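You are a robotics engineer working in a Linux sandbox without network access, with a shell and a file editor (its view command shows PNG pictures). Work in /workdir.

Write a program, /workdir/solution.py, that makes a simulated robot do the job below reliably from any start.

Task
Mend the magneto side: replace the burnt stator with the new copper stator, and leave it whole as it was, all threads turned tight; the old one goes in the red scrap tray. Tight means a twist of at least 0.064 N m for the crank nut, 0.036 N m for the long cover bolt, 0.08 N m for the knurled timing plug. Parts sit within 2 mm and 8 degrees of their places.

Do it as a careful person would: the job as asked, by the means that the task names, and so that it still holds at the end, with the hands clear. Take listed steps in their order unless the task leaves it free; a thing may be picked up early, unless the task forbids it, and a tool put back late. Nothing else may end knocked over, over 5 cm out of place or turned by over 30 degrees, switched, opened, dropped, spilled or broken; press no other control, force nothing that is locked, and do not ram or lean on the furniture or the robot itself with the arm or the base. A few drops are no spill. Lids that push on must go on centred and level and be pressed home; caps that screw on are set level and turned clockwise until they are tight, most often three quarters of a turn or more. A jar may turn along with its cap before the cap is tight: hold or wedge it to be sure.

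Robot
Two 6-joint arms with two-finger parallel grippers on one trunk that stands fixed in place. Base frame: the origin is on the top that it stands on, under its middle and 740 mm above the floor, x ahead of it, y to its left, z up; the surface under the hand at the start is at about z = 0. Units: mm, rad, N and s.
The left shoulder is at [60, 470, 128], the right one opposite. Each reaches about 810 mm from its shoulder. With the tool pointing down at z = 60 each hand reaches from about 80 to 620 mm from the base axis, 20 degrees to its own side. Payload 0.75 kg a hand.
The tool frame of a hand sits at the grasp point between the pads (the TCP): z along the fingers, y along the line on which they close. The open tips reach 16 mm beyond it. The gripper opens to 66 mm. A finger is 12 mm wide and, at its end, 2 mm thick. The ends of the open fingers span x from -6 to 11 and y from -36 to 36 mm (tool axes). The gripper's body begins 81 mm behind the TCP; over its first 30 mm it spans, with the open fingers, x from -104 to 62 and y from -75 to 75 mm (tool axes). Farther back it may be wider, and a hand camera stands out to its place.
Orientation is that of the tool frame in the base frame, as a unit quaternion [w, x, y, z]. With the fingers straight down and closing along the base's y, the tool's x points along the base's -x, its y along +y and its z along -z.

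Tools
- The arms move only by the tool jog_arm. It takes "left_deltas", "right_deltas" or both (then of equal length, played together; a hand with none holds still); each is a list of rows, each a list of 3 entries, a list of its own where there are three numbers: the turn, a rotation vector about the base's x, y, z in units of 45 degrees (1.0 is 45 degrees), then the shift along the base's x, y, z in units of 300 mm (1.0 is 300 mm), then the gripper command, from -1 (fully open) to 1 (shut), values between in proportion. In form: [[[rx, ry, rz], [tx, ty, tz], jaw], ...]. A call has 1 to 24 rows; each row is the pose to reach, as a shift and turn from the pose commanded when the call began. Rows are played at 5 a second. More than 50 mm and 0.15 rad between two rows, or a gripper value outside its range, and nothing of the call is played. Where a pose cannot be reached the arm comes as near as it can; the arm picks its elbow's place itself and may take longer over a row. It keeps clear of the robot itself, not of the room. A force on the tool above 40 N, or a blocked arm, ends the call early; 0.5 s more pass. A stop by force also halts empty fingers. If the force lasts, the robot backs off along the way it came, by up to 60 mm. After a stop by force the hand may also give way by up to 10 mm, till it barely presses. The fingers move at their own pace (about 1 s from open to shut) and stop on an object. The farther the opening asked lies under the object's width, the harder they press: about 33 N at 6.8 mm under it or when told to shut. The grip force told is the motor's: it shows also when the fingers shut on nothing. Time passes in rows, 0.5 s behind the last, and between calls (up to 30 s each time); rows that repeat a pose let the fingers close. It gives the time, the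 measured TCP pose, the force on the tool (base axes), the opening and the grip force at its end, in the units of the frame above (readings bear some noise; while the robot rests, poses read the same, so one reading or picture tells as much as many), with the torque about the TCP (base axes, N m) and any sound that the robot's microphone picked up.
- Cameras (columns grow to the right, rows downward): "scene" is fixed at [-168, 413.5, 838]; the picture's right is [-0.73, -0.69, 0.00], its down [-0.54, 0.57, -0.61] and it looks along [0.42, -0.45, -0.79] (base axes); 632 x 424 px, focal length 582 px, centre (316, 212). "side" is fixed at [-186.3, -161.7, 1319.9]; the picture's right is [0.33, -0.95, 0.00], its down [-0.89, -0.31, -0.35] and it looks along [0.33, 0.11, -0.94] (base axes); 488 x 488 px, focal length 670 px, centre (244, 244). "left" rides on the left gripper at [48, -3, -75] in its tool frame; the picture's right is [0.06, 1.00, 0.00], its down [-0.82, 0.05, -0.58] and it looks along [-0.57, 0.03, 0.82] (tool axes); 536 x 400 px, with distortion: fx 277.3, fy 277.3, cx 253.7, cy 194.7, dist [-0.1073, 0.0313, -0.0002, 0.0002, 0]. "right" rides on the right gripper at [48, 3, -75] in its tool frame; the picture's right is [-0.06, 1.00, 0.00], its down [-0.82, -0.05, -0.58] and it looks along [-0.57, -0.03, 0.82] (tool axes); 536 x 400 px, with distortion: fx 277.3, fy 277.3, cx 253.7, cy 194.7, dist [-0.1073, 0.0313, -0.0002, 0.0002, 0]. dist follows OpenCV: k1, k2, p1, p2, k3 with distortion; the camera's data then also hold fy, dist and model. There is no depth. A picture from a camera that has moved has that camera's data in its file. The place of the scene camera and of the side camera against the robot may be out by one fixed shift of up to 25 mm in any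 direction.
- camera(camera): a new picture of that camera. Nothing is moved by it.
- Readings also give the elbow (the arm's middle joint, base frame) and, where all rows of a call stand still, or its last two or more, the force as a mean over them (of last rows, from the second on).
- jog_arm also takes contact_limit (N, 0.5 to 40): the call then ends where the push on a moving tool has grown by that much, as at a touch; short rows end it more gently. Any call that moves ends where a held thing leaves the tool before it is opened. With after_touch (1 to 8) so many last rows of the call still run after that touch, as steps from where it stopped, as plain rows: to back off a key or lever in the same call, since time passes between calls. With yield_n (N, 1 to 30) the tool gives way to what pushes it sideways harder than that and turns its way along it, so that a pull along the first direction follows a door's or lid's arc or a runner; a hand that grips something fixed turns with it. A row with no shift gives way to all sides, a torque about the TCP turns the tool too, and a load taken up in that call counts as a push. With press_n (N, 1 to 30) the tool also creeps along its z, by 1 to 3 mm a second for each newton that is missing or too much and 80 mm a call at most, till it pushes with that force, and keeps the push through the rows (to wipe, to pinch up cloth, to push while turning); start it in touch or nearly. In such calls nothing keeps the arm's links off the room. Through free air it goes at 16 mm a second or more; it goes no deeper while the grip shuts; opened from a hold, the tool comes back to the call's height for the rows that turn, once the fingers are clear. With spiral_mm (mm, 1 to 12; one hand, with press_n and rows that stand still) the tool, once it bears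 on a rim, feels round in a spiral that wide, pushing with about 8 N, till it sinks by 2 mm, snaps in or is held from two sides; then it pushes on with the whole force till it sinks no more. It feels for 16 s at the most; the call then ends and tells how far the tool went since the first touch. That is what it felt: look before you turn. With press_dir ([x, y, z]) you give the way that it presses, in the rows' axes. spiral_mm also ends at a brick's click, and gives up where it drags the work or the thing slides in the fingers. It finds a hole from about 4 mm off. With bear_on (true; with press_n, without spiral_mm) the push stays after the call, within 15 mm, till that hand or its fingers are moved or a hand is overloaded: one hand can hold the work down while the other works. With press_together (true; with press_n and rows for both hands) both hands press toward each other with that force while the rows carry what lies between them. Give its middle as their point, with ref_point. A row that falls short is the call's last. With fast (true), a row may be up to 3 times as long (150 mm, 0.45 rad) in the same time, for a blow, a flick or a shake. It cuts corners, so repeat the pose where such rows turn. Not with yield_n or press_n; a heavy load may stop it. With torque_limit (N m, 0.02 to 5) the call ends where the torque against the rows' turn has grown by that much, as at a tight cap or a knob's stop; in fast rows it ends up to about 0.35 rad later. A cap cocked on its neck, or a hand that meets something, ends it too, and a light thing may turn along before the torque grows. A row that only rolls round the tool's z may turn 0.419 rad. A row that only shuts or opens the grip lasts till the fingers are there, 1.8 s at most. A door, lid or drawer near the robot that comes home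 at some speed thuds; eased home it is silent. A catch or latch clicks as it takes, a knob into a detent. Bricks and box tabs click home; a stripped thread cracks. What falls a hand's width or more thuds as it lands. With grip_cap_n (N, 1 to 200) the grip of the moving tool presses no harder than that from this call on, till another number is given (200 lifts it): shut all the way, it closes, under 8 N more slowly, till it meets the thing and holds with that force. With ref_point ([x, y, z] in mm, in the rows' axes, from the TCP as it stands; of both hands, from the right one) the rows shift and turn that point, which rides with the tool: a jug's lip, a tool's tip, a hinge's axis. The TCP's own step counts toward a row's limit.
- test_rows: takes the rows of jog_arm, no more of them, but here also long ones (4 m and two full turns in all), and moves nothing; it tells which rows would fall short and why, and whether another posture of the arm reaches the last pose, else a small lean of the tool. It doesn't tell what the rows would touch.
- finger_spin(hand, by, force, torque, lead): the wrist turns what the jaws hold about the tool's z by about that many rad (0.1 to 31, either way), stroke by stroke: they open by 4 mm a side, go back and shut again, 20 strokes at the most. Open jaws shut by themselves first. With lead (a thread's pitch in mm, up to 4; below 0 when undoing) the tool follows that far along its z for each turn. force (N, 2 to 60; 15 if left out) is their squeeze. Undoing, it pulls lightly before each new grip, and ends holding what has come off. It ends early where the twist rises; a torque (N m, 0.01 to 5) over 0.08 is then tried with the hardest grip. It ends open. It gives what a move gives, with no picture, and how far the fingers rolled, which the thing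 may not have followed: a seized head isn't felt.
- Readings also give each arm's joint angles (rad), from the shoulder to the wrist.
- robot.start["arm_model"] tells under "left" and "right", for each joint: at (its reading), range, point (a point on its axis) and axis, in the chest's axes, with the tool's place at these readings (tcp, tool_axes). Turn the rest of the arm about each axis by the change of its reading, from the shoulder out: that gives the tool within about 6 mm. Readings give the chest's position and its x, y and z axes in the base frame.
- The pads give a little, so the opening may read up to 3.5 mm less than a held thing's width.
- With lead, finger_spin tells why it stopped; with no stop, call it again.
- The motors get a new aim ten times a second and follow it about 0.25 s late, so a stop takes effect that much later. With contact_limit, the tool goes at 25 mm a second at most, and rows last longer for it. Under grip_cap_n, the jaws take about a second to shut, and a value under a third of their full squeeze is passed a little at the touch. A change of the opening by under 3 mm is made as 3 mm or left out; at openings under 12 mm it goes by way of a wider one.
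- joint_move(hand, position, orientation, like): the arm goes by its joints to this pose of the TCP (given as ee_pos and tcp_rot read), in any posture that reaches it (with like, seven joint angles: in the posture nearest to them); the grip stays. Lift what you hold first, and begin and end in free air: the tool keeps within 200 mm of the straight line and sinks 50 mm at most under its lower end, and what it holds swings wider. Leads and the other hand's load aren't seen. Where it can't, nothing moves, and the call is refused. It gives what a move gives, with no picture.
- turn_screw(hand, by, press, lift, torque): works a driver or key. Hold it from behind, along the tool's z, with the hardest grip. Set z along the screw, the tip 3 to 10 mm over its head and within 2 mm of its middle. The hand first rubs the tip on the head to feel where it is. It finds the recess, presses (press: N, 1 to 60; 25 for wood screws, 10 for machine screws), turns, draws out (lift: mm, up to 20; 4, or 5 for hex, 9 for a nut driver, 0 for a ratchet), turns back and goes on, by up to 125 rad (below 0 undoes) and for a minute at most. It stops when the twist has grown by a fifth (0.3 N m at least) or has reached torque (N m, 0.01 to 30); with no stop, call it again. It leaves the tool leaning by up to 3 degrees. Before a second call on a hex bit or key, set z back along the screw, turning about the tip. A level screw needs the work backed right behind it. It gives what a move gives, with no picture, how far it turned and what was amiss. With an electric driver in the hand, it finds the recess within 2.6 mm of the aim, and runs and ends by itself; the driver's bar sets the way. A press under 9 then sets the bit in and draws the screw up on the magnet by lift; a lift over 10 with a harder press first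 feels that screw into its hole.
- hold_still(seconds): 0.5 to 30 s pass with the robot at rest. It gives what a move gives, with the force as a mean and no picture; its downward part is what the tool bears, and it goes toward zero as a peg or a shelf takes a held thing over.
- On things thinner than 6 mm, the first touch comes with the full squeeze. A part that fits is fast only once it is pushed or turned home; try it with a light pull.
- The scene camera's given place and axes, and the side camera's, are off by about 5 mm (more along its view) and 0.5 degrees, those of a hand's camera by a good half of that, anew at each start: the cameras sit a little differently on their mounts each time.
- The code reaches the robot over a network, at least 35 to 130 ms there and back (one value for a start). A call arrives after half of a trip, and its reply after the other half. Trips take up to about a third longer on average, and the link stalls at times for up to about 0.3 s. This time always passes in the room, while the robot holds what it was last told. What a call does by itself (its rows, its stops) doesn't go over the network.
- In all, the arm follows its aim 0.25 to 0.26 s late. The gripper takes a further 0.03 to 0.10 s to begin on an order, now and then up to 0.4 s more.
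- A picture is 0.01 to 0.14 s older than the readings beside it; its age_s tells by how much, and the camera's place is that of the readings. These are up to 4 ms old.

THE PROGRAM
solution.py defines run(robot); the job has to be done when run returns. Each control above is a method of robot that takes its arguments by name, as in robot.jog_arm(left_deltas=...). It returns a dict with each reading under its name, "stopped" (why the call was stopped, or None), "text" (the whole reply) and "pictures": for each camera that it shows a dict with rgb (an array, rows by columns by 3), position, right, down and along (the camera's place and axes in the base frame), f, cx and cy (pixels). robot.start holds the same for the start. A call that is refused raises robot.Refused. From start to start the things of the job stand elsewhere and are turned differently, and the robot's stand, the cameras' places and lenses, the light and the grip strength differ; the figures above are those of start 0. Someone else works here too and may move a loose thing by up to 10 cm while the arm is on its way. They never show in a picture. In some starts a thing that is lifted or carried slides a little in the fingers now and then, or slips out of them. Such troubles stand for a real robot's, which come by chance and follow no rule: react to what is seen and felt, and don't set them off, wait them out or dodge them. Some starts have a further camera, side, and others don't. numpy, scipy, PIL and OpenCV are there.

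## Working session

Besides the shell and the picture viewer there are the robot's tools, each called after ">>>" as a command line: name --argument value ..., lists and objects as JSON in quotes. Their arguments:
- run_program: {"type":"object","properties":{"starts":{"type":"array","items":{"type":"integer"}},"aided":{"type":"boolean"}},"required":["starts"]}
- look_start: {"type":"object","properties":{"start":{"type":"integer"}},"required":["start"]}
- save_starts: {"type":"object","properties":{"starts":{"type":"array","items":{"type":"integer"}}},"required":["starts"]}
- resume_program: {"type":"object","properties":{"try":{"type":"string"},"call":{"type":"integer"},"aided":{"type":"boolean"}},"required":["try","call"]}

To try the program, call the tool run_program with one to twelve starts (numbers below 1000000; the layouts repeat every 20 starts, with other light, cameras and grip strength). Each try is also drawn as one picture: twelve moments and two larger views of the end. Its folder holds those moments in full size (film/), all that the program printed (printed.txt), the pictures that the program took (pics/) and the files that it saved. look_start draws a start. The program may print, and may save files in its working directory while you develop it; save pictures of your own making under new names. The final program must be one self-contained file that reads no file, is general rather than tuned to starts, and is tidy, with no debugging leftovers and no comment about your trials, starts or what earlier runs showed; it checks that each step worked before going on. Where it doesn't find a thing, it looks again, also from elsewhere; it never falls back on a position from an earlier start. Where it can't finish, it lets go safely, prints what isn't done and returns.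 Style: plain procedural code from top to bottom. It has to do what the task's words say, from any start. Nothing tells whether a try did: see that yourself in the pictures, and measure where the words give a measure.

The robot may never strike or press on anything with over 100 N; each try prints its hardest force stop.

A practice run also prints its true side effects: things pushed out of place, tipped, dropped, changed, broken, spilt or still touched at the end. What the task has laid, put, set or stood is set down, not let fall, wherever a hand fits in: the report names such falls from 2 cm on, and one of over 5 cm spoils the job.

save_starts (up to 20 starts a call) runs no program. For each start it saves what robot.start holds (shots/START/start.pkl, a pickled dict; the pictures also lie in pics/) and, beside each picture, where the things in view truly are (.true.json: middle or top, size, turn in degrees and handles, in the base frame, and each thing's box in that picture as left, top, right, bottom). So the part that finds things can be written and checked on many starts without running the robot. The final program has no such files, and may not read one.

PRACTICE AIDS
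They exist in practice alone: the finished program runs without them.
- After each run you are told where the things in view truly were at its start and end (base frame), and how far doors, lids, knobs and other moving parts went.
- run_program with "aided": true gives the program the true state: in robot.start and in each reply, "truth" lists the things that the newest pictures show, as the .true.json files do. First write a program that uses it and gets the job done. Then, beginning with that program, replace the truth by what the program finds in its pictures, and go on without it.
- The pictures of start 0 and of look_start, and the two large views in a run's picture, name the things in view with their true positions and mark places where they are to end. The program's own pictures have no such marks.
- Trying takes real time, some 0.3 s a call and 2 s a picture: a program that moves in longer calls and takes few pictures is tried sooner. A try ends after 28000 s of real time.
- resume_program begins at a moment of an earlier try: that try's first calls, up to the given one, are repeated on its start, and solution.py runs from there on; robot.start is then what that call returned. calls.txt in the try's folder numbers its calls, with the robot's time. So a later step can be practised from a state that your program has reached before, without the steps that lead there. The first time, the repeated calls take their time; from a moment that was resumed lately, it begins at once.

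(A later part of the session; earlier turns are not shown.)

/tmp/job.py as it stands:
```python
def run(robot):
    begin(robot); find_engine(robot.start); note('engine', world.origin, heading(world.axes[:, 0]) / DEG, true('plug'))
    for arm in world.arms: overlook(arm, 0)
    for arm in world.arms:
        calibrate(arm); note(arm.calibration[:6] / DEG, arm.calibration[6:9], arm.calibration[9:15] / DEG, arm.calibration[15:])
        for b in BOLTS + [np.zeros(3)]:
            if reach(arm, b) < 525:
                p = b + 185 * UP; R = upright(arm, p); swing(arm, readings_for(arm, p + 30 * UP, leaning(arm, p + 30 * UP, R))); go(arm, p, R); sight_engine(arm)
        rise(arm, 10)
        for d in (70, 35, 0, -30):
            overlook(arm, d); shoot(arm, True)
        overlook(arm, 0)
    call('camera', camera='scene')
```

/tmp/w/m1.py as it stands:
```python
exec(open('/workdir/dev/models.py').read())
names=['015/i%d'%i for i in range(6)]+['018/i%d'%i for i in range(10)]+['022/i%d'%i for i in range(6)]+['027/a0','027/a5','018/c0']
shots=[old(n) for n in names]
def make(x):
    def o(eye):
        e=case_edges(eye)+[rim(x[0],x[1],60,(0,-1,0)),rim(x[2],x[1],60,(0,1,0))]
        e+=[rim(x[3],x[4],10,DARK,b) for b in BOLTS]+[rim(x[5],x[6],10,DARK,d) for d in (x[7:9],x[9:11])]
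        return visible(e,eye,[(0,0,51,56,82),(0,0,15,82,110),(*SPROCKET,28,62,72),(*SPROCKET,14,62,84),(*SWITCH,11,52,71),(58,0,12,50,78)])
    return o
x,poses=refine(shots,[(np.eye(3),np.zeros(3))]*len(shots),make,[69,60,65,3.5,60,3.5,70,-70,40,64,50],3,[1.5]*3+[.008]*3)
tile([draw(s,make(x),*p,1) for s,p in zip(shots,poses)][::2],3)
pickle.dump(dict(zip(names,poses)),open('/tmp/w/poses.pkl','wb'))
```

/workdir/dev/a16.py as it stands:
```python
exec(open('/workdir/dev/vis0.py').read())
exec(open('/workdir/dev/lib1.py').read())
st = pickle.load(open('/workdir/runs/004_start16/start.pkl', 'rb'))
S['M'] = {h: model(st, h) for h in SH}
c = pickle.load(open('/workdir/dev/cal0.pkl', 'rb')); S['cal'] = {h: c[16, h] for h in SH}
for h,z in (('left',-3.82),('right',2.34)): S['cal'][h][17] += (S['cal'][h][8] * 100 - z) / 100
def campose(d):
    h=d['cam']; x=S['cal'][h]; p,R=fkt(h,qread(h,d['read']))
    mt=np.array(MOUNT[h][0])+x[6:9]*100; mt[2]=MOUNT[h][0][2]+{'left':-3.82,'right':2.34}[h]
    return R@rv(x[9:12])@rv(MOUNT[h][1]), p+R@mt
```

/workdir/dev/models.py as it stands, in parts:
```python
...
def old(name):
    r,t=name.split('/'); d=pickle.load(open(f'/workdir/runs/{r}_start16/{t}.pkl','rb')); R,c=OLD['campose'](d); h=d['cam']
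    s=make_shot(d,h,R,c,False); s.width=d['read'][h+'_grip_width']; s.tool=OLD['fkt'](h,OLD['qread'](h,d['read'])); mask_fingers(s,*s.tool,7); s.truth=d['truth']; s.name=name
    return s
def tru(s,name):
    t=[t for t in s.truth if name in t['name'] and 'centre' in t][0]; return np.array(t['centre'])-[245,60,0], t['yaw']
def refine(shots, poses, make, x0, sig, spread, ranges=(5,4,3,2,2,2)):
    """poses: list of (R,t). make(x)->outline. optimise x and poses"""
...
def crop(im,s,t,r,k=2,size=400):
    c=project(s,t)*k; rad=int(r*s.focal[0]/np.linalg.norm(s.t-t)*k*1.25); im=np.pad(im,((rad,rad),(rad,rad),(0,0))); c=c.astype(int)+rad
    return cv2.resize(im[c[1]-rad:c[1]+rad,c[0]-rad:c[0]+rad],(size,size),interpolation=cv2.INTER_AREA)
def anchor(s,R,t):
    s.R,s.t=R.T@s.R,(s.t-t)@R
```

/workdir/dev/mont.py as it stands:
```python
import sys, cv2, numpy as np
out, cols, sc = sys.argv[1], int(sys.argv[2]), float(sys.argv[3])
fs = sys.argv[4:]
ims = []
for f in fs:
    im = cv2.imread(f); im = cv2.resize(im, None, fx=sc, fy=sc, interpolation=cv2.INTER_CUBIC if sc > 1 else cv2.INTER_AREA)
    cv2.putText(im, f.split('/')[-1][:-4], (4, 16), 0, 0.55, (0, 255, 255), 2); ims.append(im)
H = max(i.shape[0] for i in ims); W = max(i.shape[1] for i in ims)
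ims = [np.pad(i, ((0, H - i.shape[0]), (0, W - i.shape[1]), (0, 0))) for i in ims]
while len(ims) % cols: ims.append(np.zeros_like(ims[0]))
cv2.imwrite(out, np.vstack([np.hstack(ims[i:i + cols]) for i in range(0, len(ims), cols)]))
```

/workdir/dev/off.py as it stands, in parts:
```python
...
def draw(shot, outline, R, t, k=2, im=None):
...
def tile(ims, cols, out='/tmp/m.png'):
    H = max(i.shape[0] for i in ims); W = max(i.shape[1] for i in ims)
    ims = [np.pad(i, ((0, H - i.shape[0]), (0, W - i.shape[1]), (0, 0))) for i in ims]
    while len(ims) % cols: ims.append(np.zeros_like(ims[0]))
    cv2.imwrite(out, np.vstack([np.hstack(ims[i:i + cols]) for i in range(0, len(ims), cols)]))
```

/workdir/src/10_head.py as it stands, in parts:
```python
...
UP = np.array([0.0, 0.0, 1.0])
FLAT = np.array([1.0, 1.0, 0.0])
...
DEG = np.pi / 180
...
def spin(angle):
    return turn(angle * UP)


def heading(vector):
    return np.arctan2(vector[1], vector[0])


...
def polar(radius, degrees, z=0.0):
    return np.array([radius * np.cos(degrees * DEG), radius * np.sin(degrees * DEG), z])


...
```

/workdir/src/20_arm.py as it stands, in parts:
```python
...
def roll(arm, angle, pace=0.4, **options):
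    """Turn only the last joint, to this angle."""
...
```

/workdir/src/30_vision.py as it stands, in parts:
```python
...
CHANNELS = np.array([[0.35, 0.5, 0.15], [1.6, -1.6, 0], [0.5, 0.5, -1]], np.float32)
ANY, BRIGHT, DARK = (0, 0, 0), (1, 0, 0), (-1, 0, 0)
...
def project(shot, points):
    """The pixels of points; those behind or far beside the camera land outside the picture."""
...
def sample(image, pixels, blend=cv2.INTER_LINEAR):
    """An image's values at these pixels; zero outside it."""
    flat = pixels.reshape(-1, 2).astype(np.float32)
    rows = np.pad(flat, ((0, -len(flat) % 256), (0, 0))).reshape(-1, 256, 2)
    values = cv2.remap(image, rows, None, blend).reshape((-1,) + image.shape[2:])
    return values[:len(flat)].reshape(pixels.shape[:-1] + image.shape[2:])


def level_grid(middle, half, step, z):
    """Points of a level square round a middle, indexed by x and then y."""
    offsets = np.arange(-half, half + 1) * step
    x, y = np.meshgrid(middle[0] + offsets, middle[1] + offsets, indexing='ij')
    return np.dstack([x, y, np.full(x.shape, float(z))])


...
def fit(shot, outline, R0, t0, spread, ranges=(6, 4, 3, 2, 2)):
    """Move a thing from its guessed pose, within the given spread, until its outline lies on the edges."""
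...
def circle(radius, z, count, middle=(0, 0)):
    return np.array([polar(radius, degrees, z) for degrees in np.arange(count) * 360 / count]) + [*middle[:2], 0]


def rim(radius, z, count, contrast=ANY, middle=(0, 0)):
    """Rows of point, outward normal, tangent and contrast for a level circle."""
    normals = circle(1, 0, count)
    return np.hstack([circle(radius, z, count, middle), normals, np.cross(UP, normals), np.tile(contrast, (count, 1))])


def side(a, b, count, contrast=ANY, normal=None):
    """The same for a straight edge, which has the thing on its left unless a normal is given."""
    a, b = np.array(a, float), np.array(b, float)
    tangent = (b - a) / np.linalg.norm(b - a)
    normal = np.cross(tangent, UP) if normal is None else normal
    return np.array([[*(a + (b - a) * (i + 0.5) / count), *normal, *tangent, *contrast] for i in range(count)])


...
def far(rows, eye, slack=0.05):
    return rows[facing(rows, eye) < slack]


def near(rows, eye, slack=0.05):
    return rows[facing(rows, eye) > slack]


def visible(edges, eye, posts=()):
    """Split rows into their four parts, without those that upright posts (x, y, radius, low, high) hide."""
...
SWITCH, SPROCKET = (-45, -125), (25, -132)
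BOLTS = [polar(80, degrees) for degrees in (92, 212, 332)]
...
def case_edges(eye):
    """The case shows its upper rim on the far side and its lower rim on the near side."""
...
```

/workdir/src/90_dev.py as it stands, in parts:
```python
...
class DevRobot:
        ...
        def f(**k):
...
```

View /tmp/m.png

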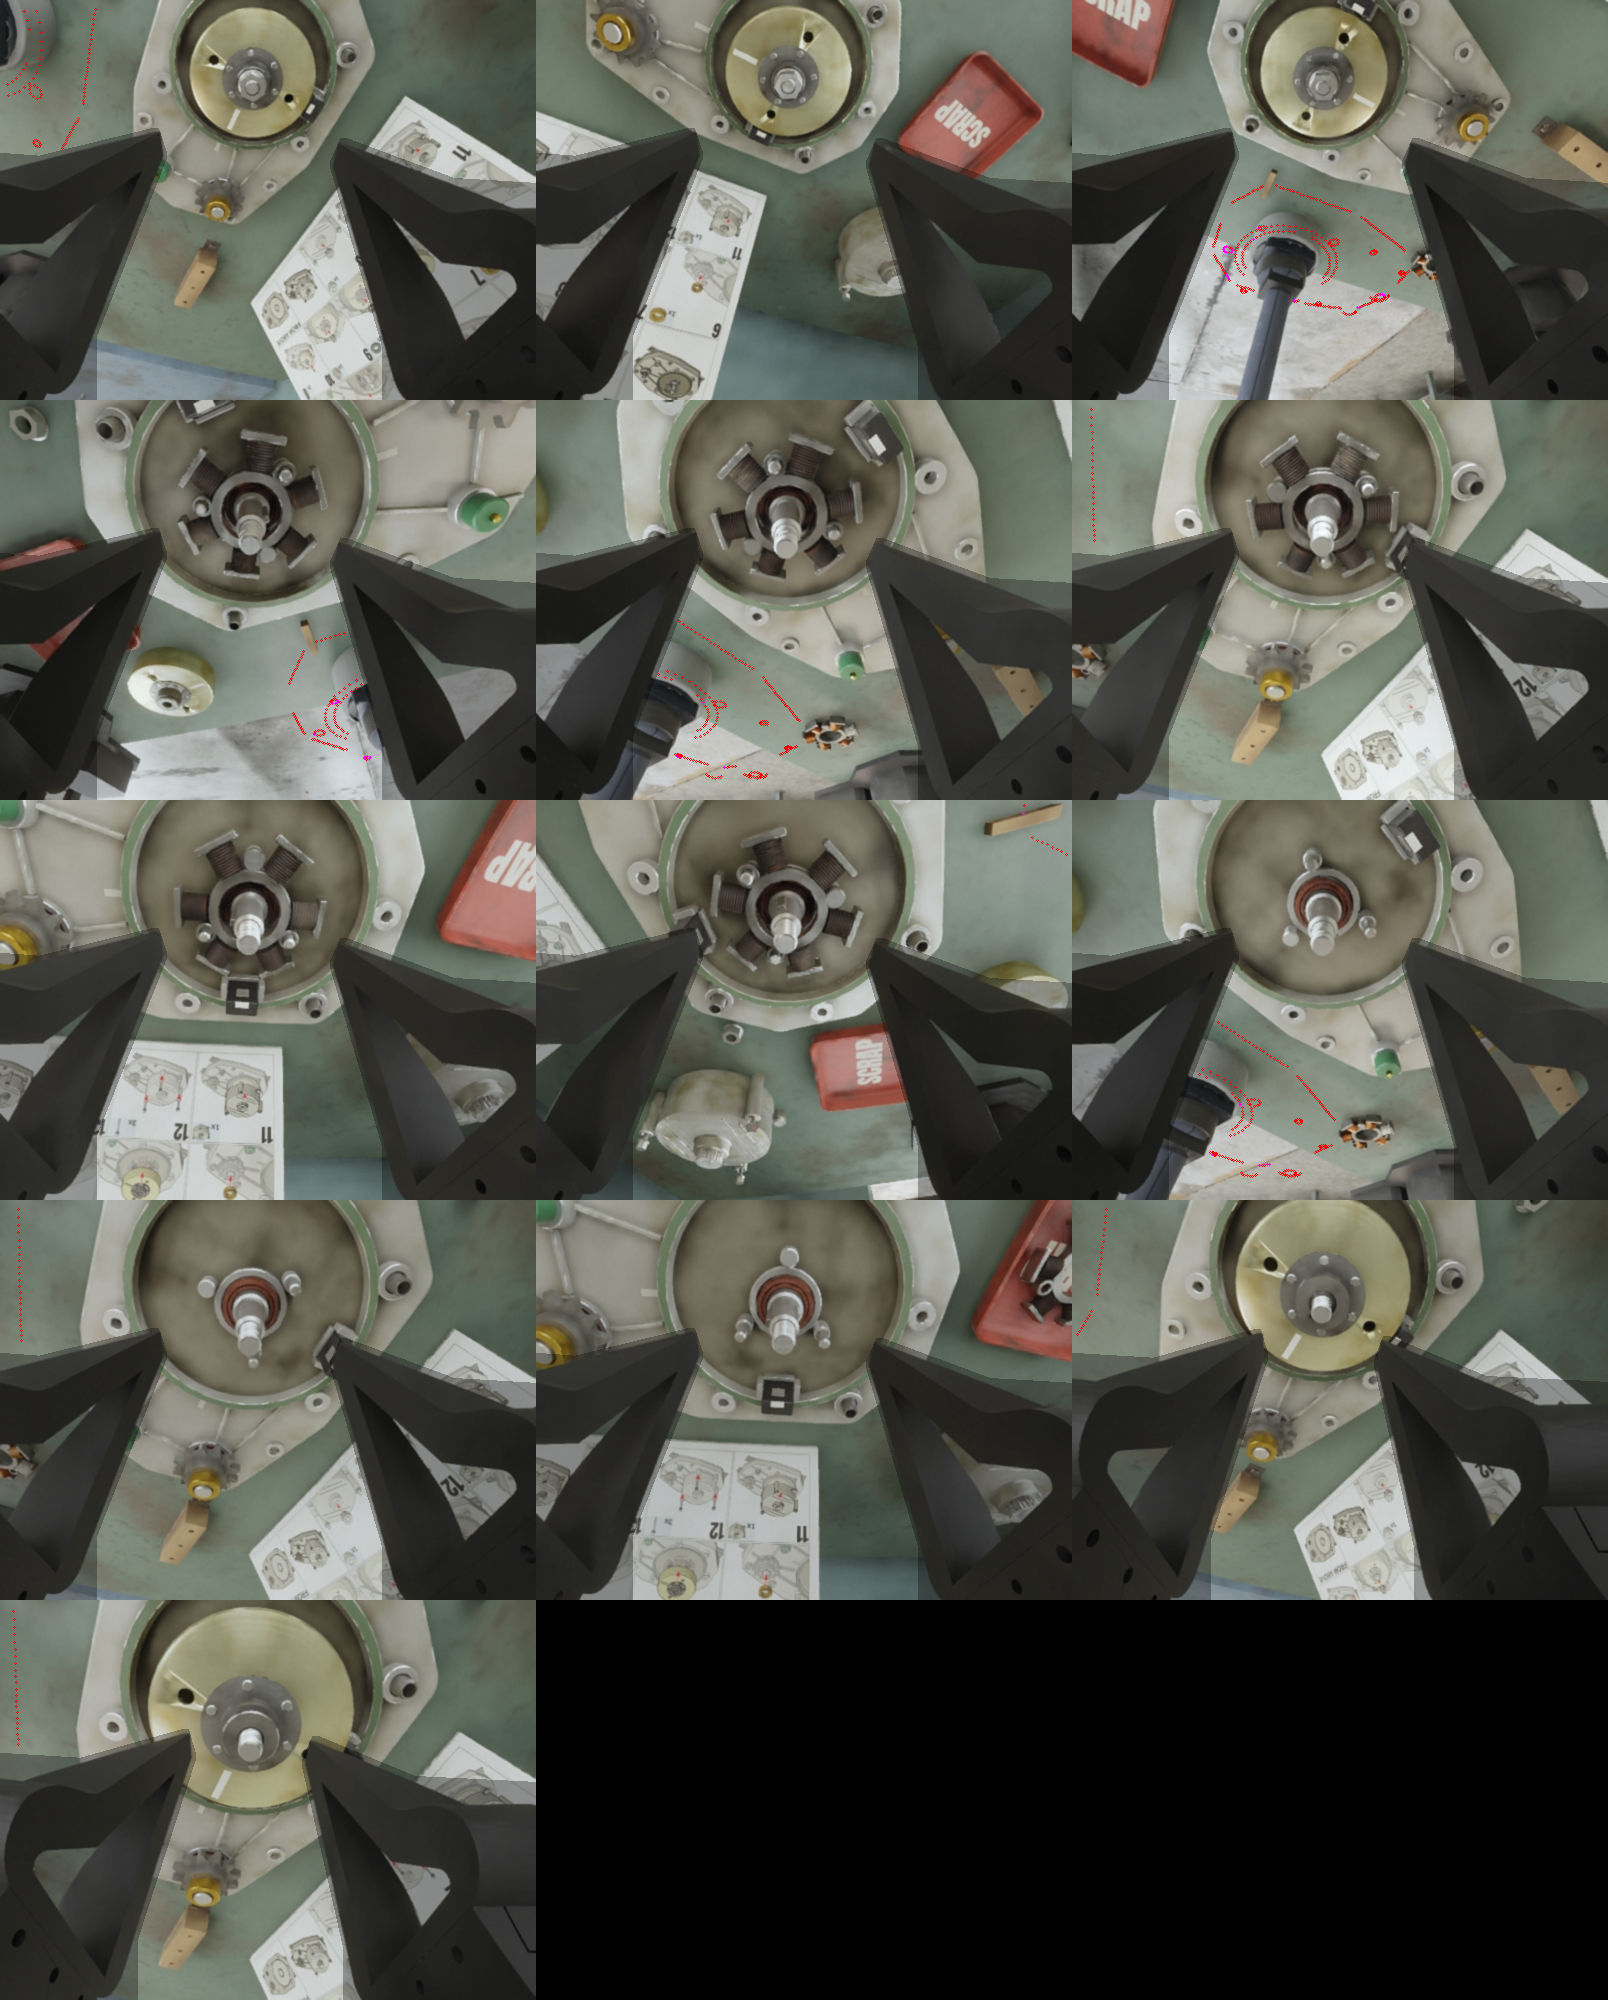

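```bash
cd /workdir; sed -i "s/s=make_shot(d,h,R,c,False)/s=make_shot(d,h,R,c-[245,60,0],False)/; s/; mask_fingers(s,\*s.tool,7)/; s.tool=(s.tool[0]-[245,60,0],s.tool[1]); mask_fingers(s,*s.tool,7)/" dev/models.py; sed -i 's/\[::2\],3)/[1::4],3)/' /tmp/w/m1.py; python /tmp/w/m1.py
```

```text
x [71.26, 60.35, 66.85, 3.25, 59.73, 3.32, 70.19, -70.21, 40.44, 64.0, 49.68] 
 sd [0.03 0.07 0.03 0.02 0.07 0.03 0.11 0.1  0.11 0.08 0.06] 
 share [1.   1.   1.   1.   1.   0.99 0.99 0.93 0.99 0.96 1.   0.97 1.   1.   0.99 0.88 0.99 0.96 1.   0.98 1.   0.99 1.   1.   0.99]
   015/i0 [-0.09  0.2  -0.82] [0.06 0.1  0.01]
   015/i1 [ 0.77 -0.87  0.23] [-0.26 -0.08  0.05]
   015/i2 [ 0.53 -0.1  -0.04] [-0.1   0.08  0.14]
   015/i3 [ 0.26  0.62 -0.91] [0.03 0.09 0.05]
   015/i4 [-0.49 -0.11 -0.45] [ 0.   -0.03  0.02]
   015/i5 [-0.2  -0.06 -0.2 ] [-0.18 -0.04  0.03]
   018/i0 [-0.15 -0.22 -0.37] [-0.21 -0.02  0.06]
   018/i1 [-0.22  0.27  0.11] [-0.15  0.11  0.07]
   018/i2 [-0.27 -0.65 -0.29] [-0.21 -0.01 -0.09]
   018/i3 [-0.1   0.34 -0.67] [-0.1   0.06 -0.04]
   018/i4 [ 0.09 -0.63 -0.21] [-0.17 -0.05 -0.06]
   018/i5 [ 0.23 -0.78 -0.21] [-0.16 -0.04  0.01]
   018/i6 [ 0.42 -0.28 -0.07] [-0.18 -0.1  -0.03]
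   018/i7 [ 0.62 -0.55 -0.29] [-0.16 -0.17 -0.02]
   018/i8 [-0.29  0.2  -0.56] [-0.    0.03 -0.08]
   018/i9 [ 0.01  0.67 -0.45] [-0.04  0.08  0.04]
   022/i0 [-0.15 -0.15 -0.76] [-0.15  0.14 -0.01]
   022/i1 [ 0.09 -0.27 -0.36] [-0.15  0.05  0.03]
   022/i2 [ 0.38 -0.59 -0.64] [-0.16 -0.08 -0.07]
   022/i3 [ 0.5  -0.01 -0.18] [-0.1  -0.02  0.07]
   022/i4 [ 0.51 -0.04 -0.09] [-0.13 -0.02  0.1 ]
   022/i5 [ 0.78  0.03 -0.37] [-0.06 -0.07  0.05]
   027/a0 [ 0.95 -0.01 -0.1 ] [-0.06 -0.13  0.15]
   027/a5 [ 0.06 -0.53 -0.45] [-0.09 -0.12  0.  ]
   018/c0 [ 0.09 -0.47 -0.45] [-0.15 -0.11 -0.02]
```

View /tmp/m.png

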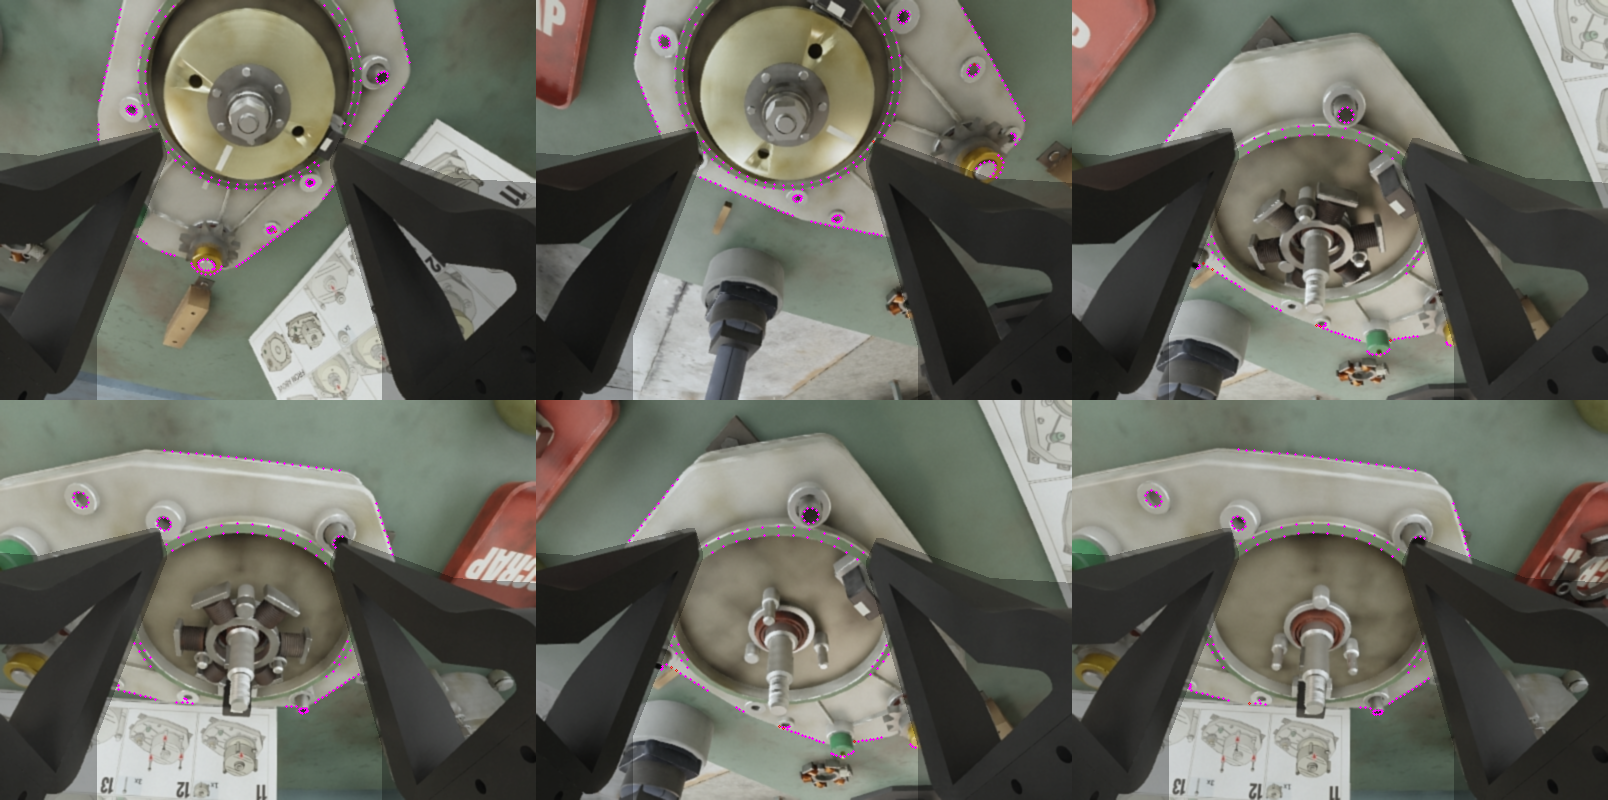

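```bash
cd /workdir; cat >> dev/models.py <<'E'
def open_engine_outline(eye):
    e=case_edges(eye)+[rim(71.26,60.35,60,(0,-1,0)),rim(66.85,60.35,60,(0,1,0))]
    e+=[rim(3.25,59.73,10,DARK,b) for b in BOLTS]+[rim(3.32,70.19,10,DARK,d) for d in ((-70.21,40.44),(64,49.68))]
    return visible(e,eye,[(0,0,51,56,82),(0,0,15,82,110),(*SPROCKET,28,62,72),(*SPROCKET,14,62,84),(*SWITCH,11,52,71),(58,0,12,50,78)])
def onengine(n,o=open_engine_outline):
    s=old(n); f=fit(s,o,np.eye(3),np.zeros(3),[1.5]*3+[.008]*3); anchor(s,f.R,f.t); return s
def show(shots,poses,o,z,r,out='/tmp/m.png',cols=5,size=320):
    tile([crop(draw(s,o,*p,3),s,p[1]+z*UP,r,3,size) for s,p in zip(shots,poses)],cols,out)
I3=np.eye(3)
E
cat > /tmp/w/m2.py <<'E'
exec(open('/workdir/dev/models.py').read())
shots=[onengine(n) for n in ['015/i%d'%i for i in range(6)]+['027/a0','027/a5','018/c0','018/d106']]
def make(x):
    def o(eye):
        e=[rim(x[0],x[1],60,(0,0,1)),rim(x[2],x[3],30,(-.3,0,-1))]+[rim(x[4],x[1],10,ANY,(w*x[5],0)) for w in (-1,1)]
        e+=[side([x[6],-x[7],x[1]],[x[6],-x[8],x[1]],8,(.3,0,-1),[1,0,0]),side([-x[6],-x[7],x[1]],[-x[6],-x[8],x[1]],8,(.3,0,-1),[-1,0,0])]
        e+=[rim(x[9],x[10],8,BRIGHT,polar(x[11],d)) for d in range(0,360,60)]
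        return visible(e,eye,[(0,0,15,28,38),(0,0,10,38,54)])
    return o
x,poses=refine(shots,[(I3,56*UP)]*len(shots),make,[50,26,22,28,3.5,32,2,33,46,1.8,29.5,18],[2,2,2,2,1,2,1,.01,.01,.5,2,2],[.2,.2,.1,1e-3,1e-3,.01])
show(shots,poses,make(x),26,52)
shots=[onengine(n) for n in ['018/i%d'%i for i in range(10)]]
shots2=[old('022/n%d'%i) for i in range(9)]; c,y=tru(shots2[0],'copper'); print(c,y)
def make(x):
    def o(eye):
        e=[rim(x[0],x[1],24,ANY),rim(x[2],x[1],30,ANY)]
        e+=[rim(x[3],x[4],10,ANY,polar(x[5],d)) for d in (60,180,300)]
        for d in range(30,360,60):
            R=spin(d*DEG)
            for r,w in ((x[6],1),(x[7],-1)):
                row=side(R@[r,-w*9,x[8]],R@[r,w*9,x[8]],7,BRIGHT); e.append(row)
            for w in (-1,1): e.append(side(R@[25,w*x[9],x[10]],R@[34,w*x[9],x[10]],4,ANY,R@[0,w,0]))
        return visible(e,eye,[(0,0,8,0,50)])
    return o
x,poses=refine(shots+shots2,[(I3,58.5*UP)]*10+[(spin((y+90)*DEG),c*FLAT)]*9,make,[16.5,13,22,4.5,13,26.5,39.5,36,13,7.3,7.5],1.5,[1,1,.3,1e-3,1e-3,.02])
show((shots+shots2)[::2],poses[::2],make(x),10,42,'/tmp/m2.png')
E
python /tmp/w/m2.py;  python dev/mont.py /tmp/m.png 1 1 /tmp/m.png /tmp/m2.png
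```

```text
x [49.76, 24.72, 24.02, 27.54, 3.66, 33.12, 2.13, 33.0, 46.0, 2.37, 27.96, 20.06] 
 sd [0.06 0.21 0.04 0.23 0.04 0.06 0.04 0.01 0.01 0.02 0.22 0.04] 
 share [0.96 0.96 0.99 0.96 0.91 0.85 0.95 0.95 0.94 0.22]
   015/i0 [-0.05  0.06 -0.09] [-0.   -0.    0.07]
   015/i1 [-0.11 -0.03 -0.03] [0.   0.   0.33]
   015/i2 [-0.14  0.1   0.01] [-0.01  0.01  0.42]
   015/i3 [-0.08  0.11 -0.08] [-0.04  0.02  0.53]
   015/i4 [-0.09  0.14 -0.07] [-0.01 -0.02 -0.31]
   015/i5 [-0.13  0.03 -0.02] [-0.01 -0.   -0.27]
   027/a0 [ 0.18  0.4  -0.06] [-0.03  0.01  0.71]
   027/a5 [0.19 0.49 0.01] [-0.05  0.    0.87]
   018/c0 [ 0.   -0.07 -0.02] [-0.02  0.01  0.38]
   018/d106 [0.53 0.13 0.21] [0.02 0.02 0.39]
[-184. -293.    8.] 158.0
x [16.45, 11.12, 21.89, 4.68, 12.1, 26.11, 39.28, 35.99, 12.74, 7.42, 7.83] 
 sd [0.04 0.28 0.05 0.03 0.28 0.06 0.08 0.07 0.27 0.02 0.29] 
 share [0.9  0.74 0.88 0.68 0.91 0.74 0.88 0.74 0.87 0.7  0.79 0.85 0.79 0.83 0.76 0.74 0.83 0.79 0.74]
   018/i0 [-0.14  0.03  0.31] [0.03 0.01 0.01]
   018/i1 [-0.35  0.17 -0.02] [-0.01  0.03 -0.2 ]
   018/i2 [-0.17  0.06  0.57] [ 0.   -0.02 -0.02]
   018/i3 [-0.14 -0.04  0.26] [-0.05  0.03 -1.61]
   018/i4 [-0.19  0.11  0.79] [-0.03 -0.    0.08]
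   018/i5 [-0.35  0.28  0.65] [-0.06  0.01 -1.05]
   018/i6 [-0.11  0.04  0.6 ] [-0.04  0.   -0.  ]
   018/i7 [-0.67 -0.01  0.97] [ 0.01 -0.05 -1.09]
   018/i8 [-0.11 -0.02  0.58] [0.02 0.03 0.1 ]
   018/i9 [-0.34  0.09  0.14] [0.04 0.05 0.4 ]
   022/n0 [ 0.55 -0.6  -1.09] [-0.    0.   -0.23]
   022/n1 [ 1.4  -0.56 -0.44] [ 0.01  0.03 -0.52]
   022/n2 [ 1.06 -0.43 -0.41] [-0.02  0.02 -1.07]
   022/n3 [ 0.23 -0.61 -0.49] [-0.01 -0.   -0.21]
   022/n4 [ 0.49 -2.37 -1.04] [-0.03  0.   -0.36]
   022/n5 [ 1.4  -1.03 -0.39] [ 0.02  0.03 -0.65]
   022/n6 [-0.35 -0.62 -0.34] [-0.02 -0.   -0.6 ]
   022/n7 [ 0.71 -0.97 -0.04] [-0.03 -0.01 -0.27]
   022/n8 [ 0.42 -1.83 -0.74] [-0.06  0.04 -0.18]
```

View /tmp/m.png

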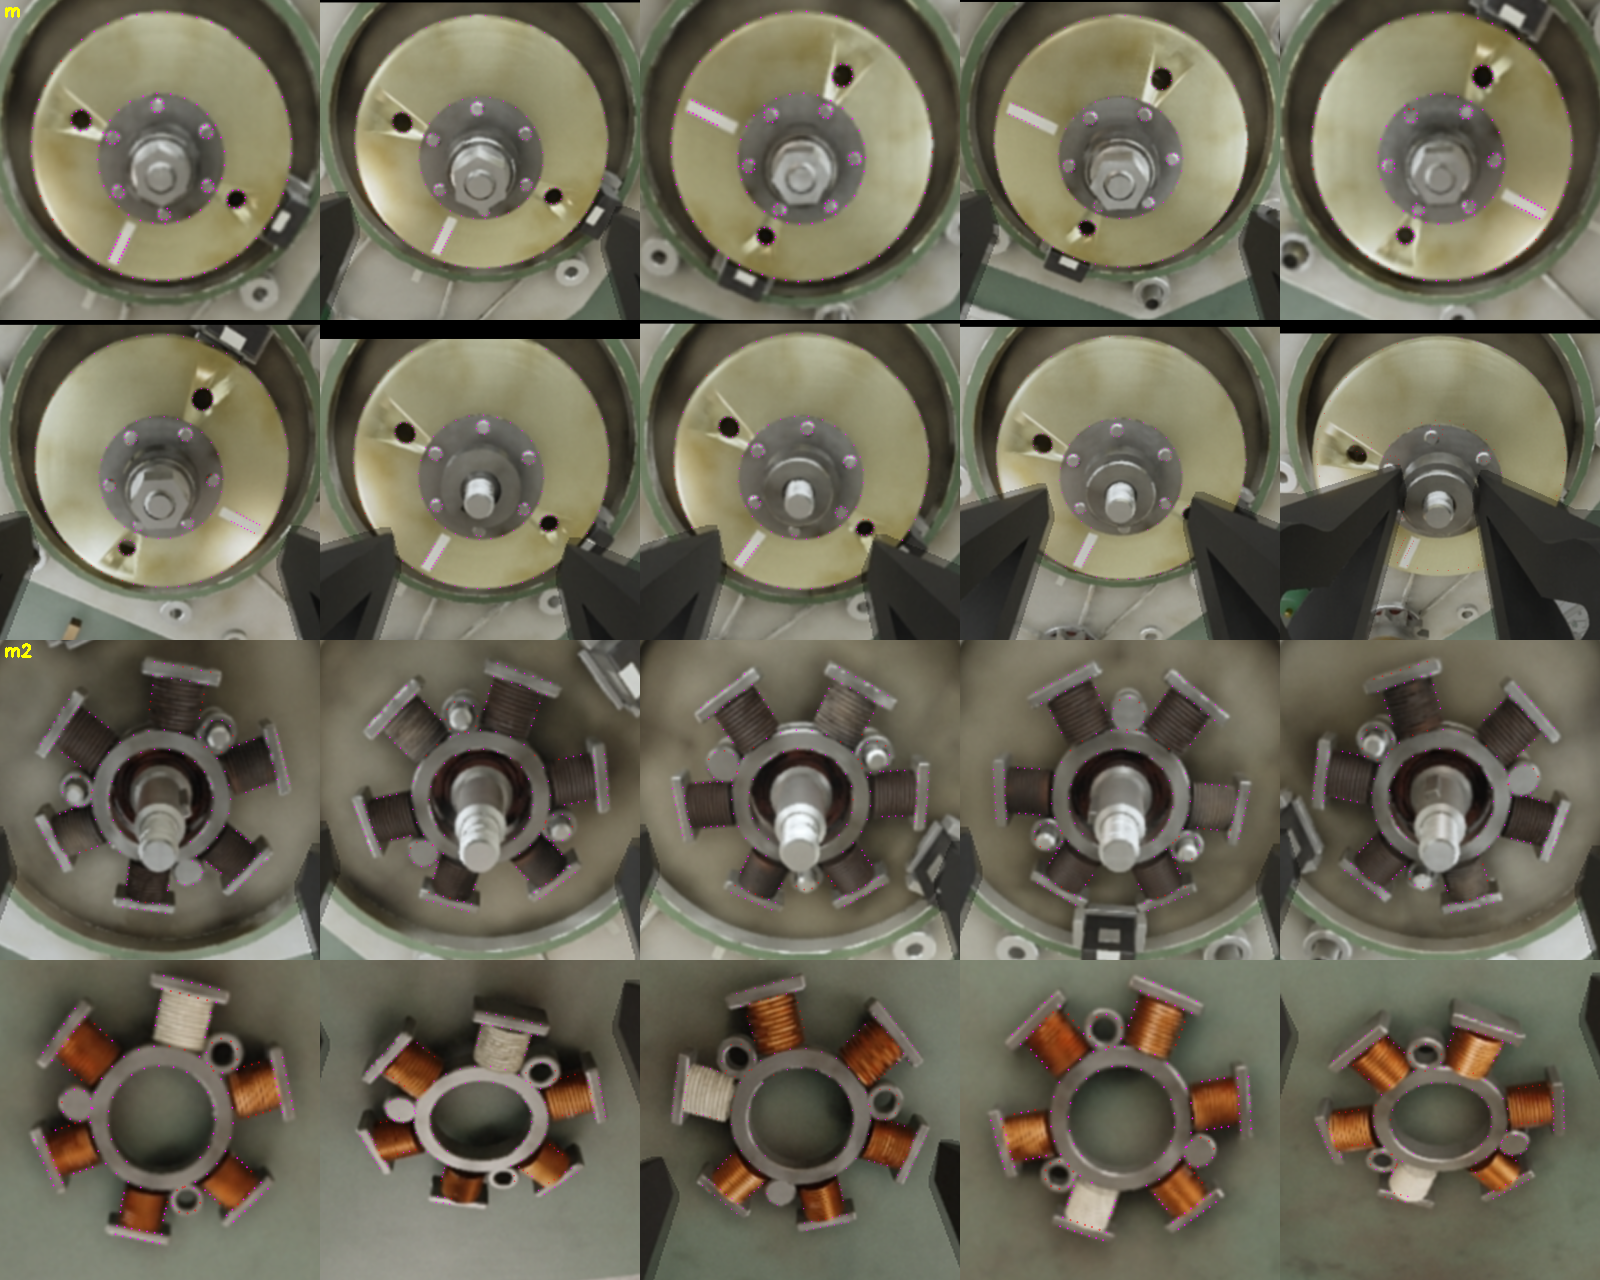

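```bash
cd /workdir; cat > /tmp/w/m3.py <<'E'
exec(open('/workdir/dev/models.py').read())
def multi(s,o,t,spread,yaws=(0,),R=I3):
    return max((fit(s,o,spin(y*DEG)@R,t,spread,(8,6,4,3,2)) for y in yaws),key=lambda f:f.count)
def make(x):
    def o(eye):
        c=circle(x[0],x[1],6)
        e=[side(a,b,5) for a,b in zip(c,np.roll(c,-1,0))]+[rim(x[2],x[1],20),near(rim(x[3],x[4],30),eye)]
        return visible(e,eye)
    return o
x0=[9.8,11,5.1,10.3,1]
shots=[onengine(n) for n in ['015/i%d'%i for i in range(6)]]+[old(n) for n in ['016/n%d'%i for i in range(6)]+['018/b','028/nut784','028/a0']]
poses=[]
for s in shots:
    c,y=tru(s,'nut'); f=multi(s,make(x0),c*FLAT+(97 if c[2]>50 else 0)*UP,[2,2,.3,1e-3,1e-3,.2],range(0,60,10)); poses.append((f.R,f.t)); print(s.name,c,y,f.t,heading(f.R[:,0])/DEG%60,f.share)
x,poses=refine(shots,poses,make,x0,1,[1,1,.3,1e-3,1e-3,.05])
show(shots,poses,make(x),6,14,cols=8,size=200)
def make(x):
    def o(eye): return visible([far(rim(x[0],x[1],36),eye,.3),near(rim(x[0],0,36),eye,.3),rim(x[2],x[1],20)],eye)
    return o
shots=[old(n) for n in ['027/a1','027/a2','027/sher727','026/flyw680','026/sher649']]+[onengine(n) for n in ['027/a5','018/c0']]
x0=[12,2.5,5.3]; poses=[]
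for s in shots:
    c,y=tru(s,'washer'); f=multi(s,make(x0),c-1.5*UP,[2,2,.5,1e-3,1e-3,1e-3]); poses.append((f.R,f.t)); print(s.name,c,f.t,f.share)
x,poses=refine(shots,poses,make,x0,1,[1,1,.5,1e-3,1e-3,1e-3])
show(shots,poses,make(x),2,14,'/tmp/m2.png',cols=8,size=200)
# cover, rectified
ims=[]
for n in ['031/b3','031/a1','031/a0','031/plug882']:
    s=old(n); c,y=tru(s,'plug'); print(n,c,y,tru(s,'domed'),tru(s,'bolt'))
    g=level_grid(c,200,.5,c[2]-130+116.5); im=sample(np.clip(s.channels@np.linalg.inv(CHANNELS.T)*255,0,255).astype(np.uint8),project(s,(g-c*FLAT)@spin((tru(s,'domed')[1]+90)*DEG).T+c*FLAT)); ims.append(im.transpose(1,0,2)[::-1,:,::-1])
tile(ims,4,'/tmp/m3.png')
E
python /tmp/w/m3.py;  python - <<'E'
import cv2,numpy as np
ims=[cv2.imread(f'/tmp/m{k}.png') for k in ('','2','3')]; W=max(i.shape[1] for i in ims)
cv2.imwrite('/tmp/m.png',np.vstack([np.pad(i,((0,0),(0,W-i.shape[1]),(0,0))) for i in ims]))
E
```

```text
015/i0 [  0.   0. 103.] -90.0 [ 0.06  0.24 97.04] 59.27771783082247 0.8688524590163934
015/i1 [  0.   0. 103.] -90.0 [ 0.07 -0.04 97.15] 59.76885779515645 0.8387096774193549
015/i2 [  0.   0. 103.] -90.0 [-0.06  0.24 97.1 ] 56.17937002441579 0.8688524590163934
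015/i3 [  0.   0. 103.] -90.0 [ 0.07  0.04 97.22] 59.24705757734337 0.9180327868852459
015/i4 [  0.   0. 103.] -90.0 [ 0.   -0.07 97.09] 56.58387334714869 0.9
015/i5 [  0.   0. 103.] -90.0 [-0.06 -0.15 97.16] 59.83715026065379 0.9344262295081968
016/n0 [  0.   0. 104.] -140.0 [-0.23  0.94 97.44] 10.054642307192816 0.78
016/n1 [  0.   0. 105.] 178.0 [ 0.    1.58 97.25] 30.689466621456067 0.6086956521739131
016/n2 [  0.   0. 106.] 116.0 [-0.03  1.85 97.12] 54.37421886871659 0.48936170212765956
016/n3 [  0.   0. 107.] 57.0 [ 0.08 -1.42 97.02] 24.254298253058234 0.6739130434782609
016/n4 [  0.   0. 108.] -3.0 [-0.16 -1.25 97.15] 8.343429303401622 0.5957446808510638
016/n5 [  0.   0. 109.] -63.0 [ 0.14 -1.01 97.06] 57.17350942290528 0.5208333333333334
018/b [ 97. 128.   6.] -17.0 [ 97.39 128.92   0.35] 13.021179891876189 0.967741935483871
028/nut784 [ 97. 128.   6.] -17.0 [ 97.6  128.17   0.42] 13.219914305890118 1.0
028/a0 [ 97. 128.   6.] -17.0 [101.05 126.98   0.18] 13.891369800988434 1.0
x [9.94, 11.13, 5.32, 10.65, 0.81] 
 sd [0.04 0.36 0.03 0.08 0.47] 
 share [0.88 0.89 0.92 0.93 0.89 0.92 1.   0.98 0.7  0.67 0.6  0.54 0.97 1.   1.  ]
   015/i0 [ 0.05 -0.3   0.02] [-0.    0.    1.58]
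   015/i1 [-0.01 -0.18  0.2 ] [0.   0.   1.07]
   015/i2 [0.17 0.01 0.16] [-0.    0.    1.62]
   015/i3 [0.05 0.09 0.  ] [-0.    0.01  0.56]
   015/i4 [-0.1   0.02  0.07] [ 0.01 -0.    1.15]
   015/i5 [-0.22 -0.01 -0.05] [ 0.01 -0.    0.33]
   016/n0 [-0.02 -0.2   0.55] [-0.02  0.    0.17]
   016/n1 [ 0.39 -0.5   1.18] [-0.01 -0.   -3.13]
   016/n2 [0.23 0.09 0.91] [-0.01 -0.   -0.56]
   016/n3 [-0.44  0.12  0.3 ] [0.02 0.01 3.  ]
   016/n4 [-0.15  0.02  0.45] [-0.01 -0.01  0.04]
   016/n5 [ 0.15  0.34 -0.16] [ 0.01  0.   -0.76]
   018/b [ 0.56 -0.56 -1.3 ] [ 0.   -0.    0.53]
   028/nut784 [ 0.7  -0.21 -1.18] [-0.   -0.01  0.03]
   028/a0 [-0.04 -0.04  0.21] [ 0.   -0.   -0.07]
027/a1 [-146.   73.    2.] [-146.31   72.01    0.98] 0.9464285714285714
027/a2 [-146.   74.   30.] [-146.44   72.59   28.48] 0.9545454545454546
027/sher727 [-146.   73.    2.] [-146.67   72.39    0.86] 0.8035714285714286
026/flyw680 [-146.   73.    2.] [-146.79   72.82    0.57] 0.8363636363636363
026/sher649 [-175.  169.   40.] [-175.61  168.31   38.7 ] 0.7636363636363637
027/a5 [-1.  0. 96.] [-0.7   0.6  94.71] 0.6071428571428571
018/c0 [ 0.  0. 96.] [ 0.    0.67 94.78] 0.5535714285714286
x [12.42, 0.63, 5.47] 
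 sd [0.04 0.17 0.04] 
 share [0.95 0.98 0.93 1.   0.89 0.61 0.68]
   027/a1 [ 0.48 -0.66 -0.55] [-0.  0. -0.]
   027/a2 [0.06 0.01 1.16] [-0.01 -0.   -0.  ]
   027/sher727 [ 0.59 -0.79 -0.24] [-0.01  0.01 -0.  ]
   026/flyw680 [ 0.93 -2.42 -0.37] [0.02 0.   0.  ]
   026/sher649 [-0.1   0.04  1.41] [-0.01 -0.   -0.  ]
   027/a5 [ 0.41 -0.75 -0.26] [0. 0. 0.]
   018/c0 [ 0.55 -0.79  0.2 ] [ 0. -0.  0.]
031/b3 [  0.   0. 130.] -90.0 (array([ 0.,  8., 94.]), -90.0) (array([ 71., -38.,  94.]), 87.0)
031/a1 [166. 249.  70.] -90.0 (array([165., 257.,  34.]), -90.0) (array([236., 211.,  37.]), 92.0)
031/a0 [166. 249.  70.] -90.0 (array([165., 257.,  34.]), -90.0) (array([236., 211.,  37.]), 92.0)
031/plug882 [166. 249.  70.] -90.0 (array([165., 257.,  34.]), -90.0) (array([236., 211.,  37.]), 92.0)
```

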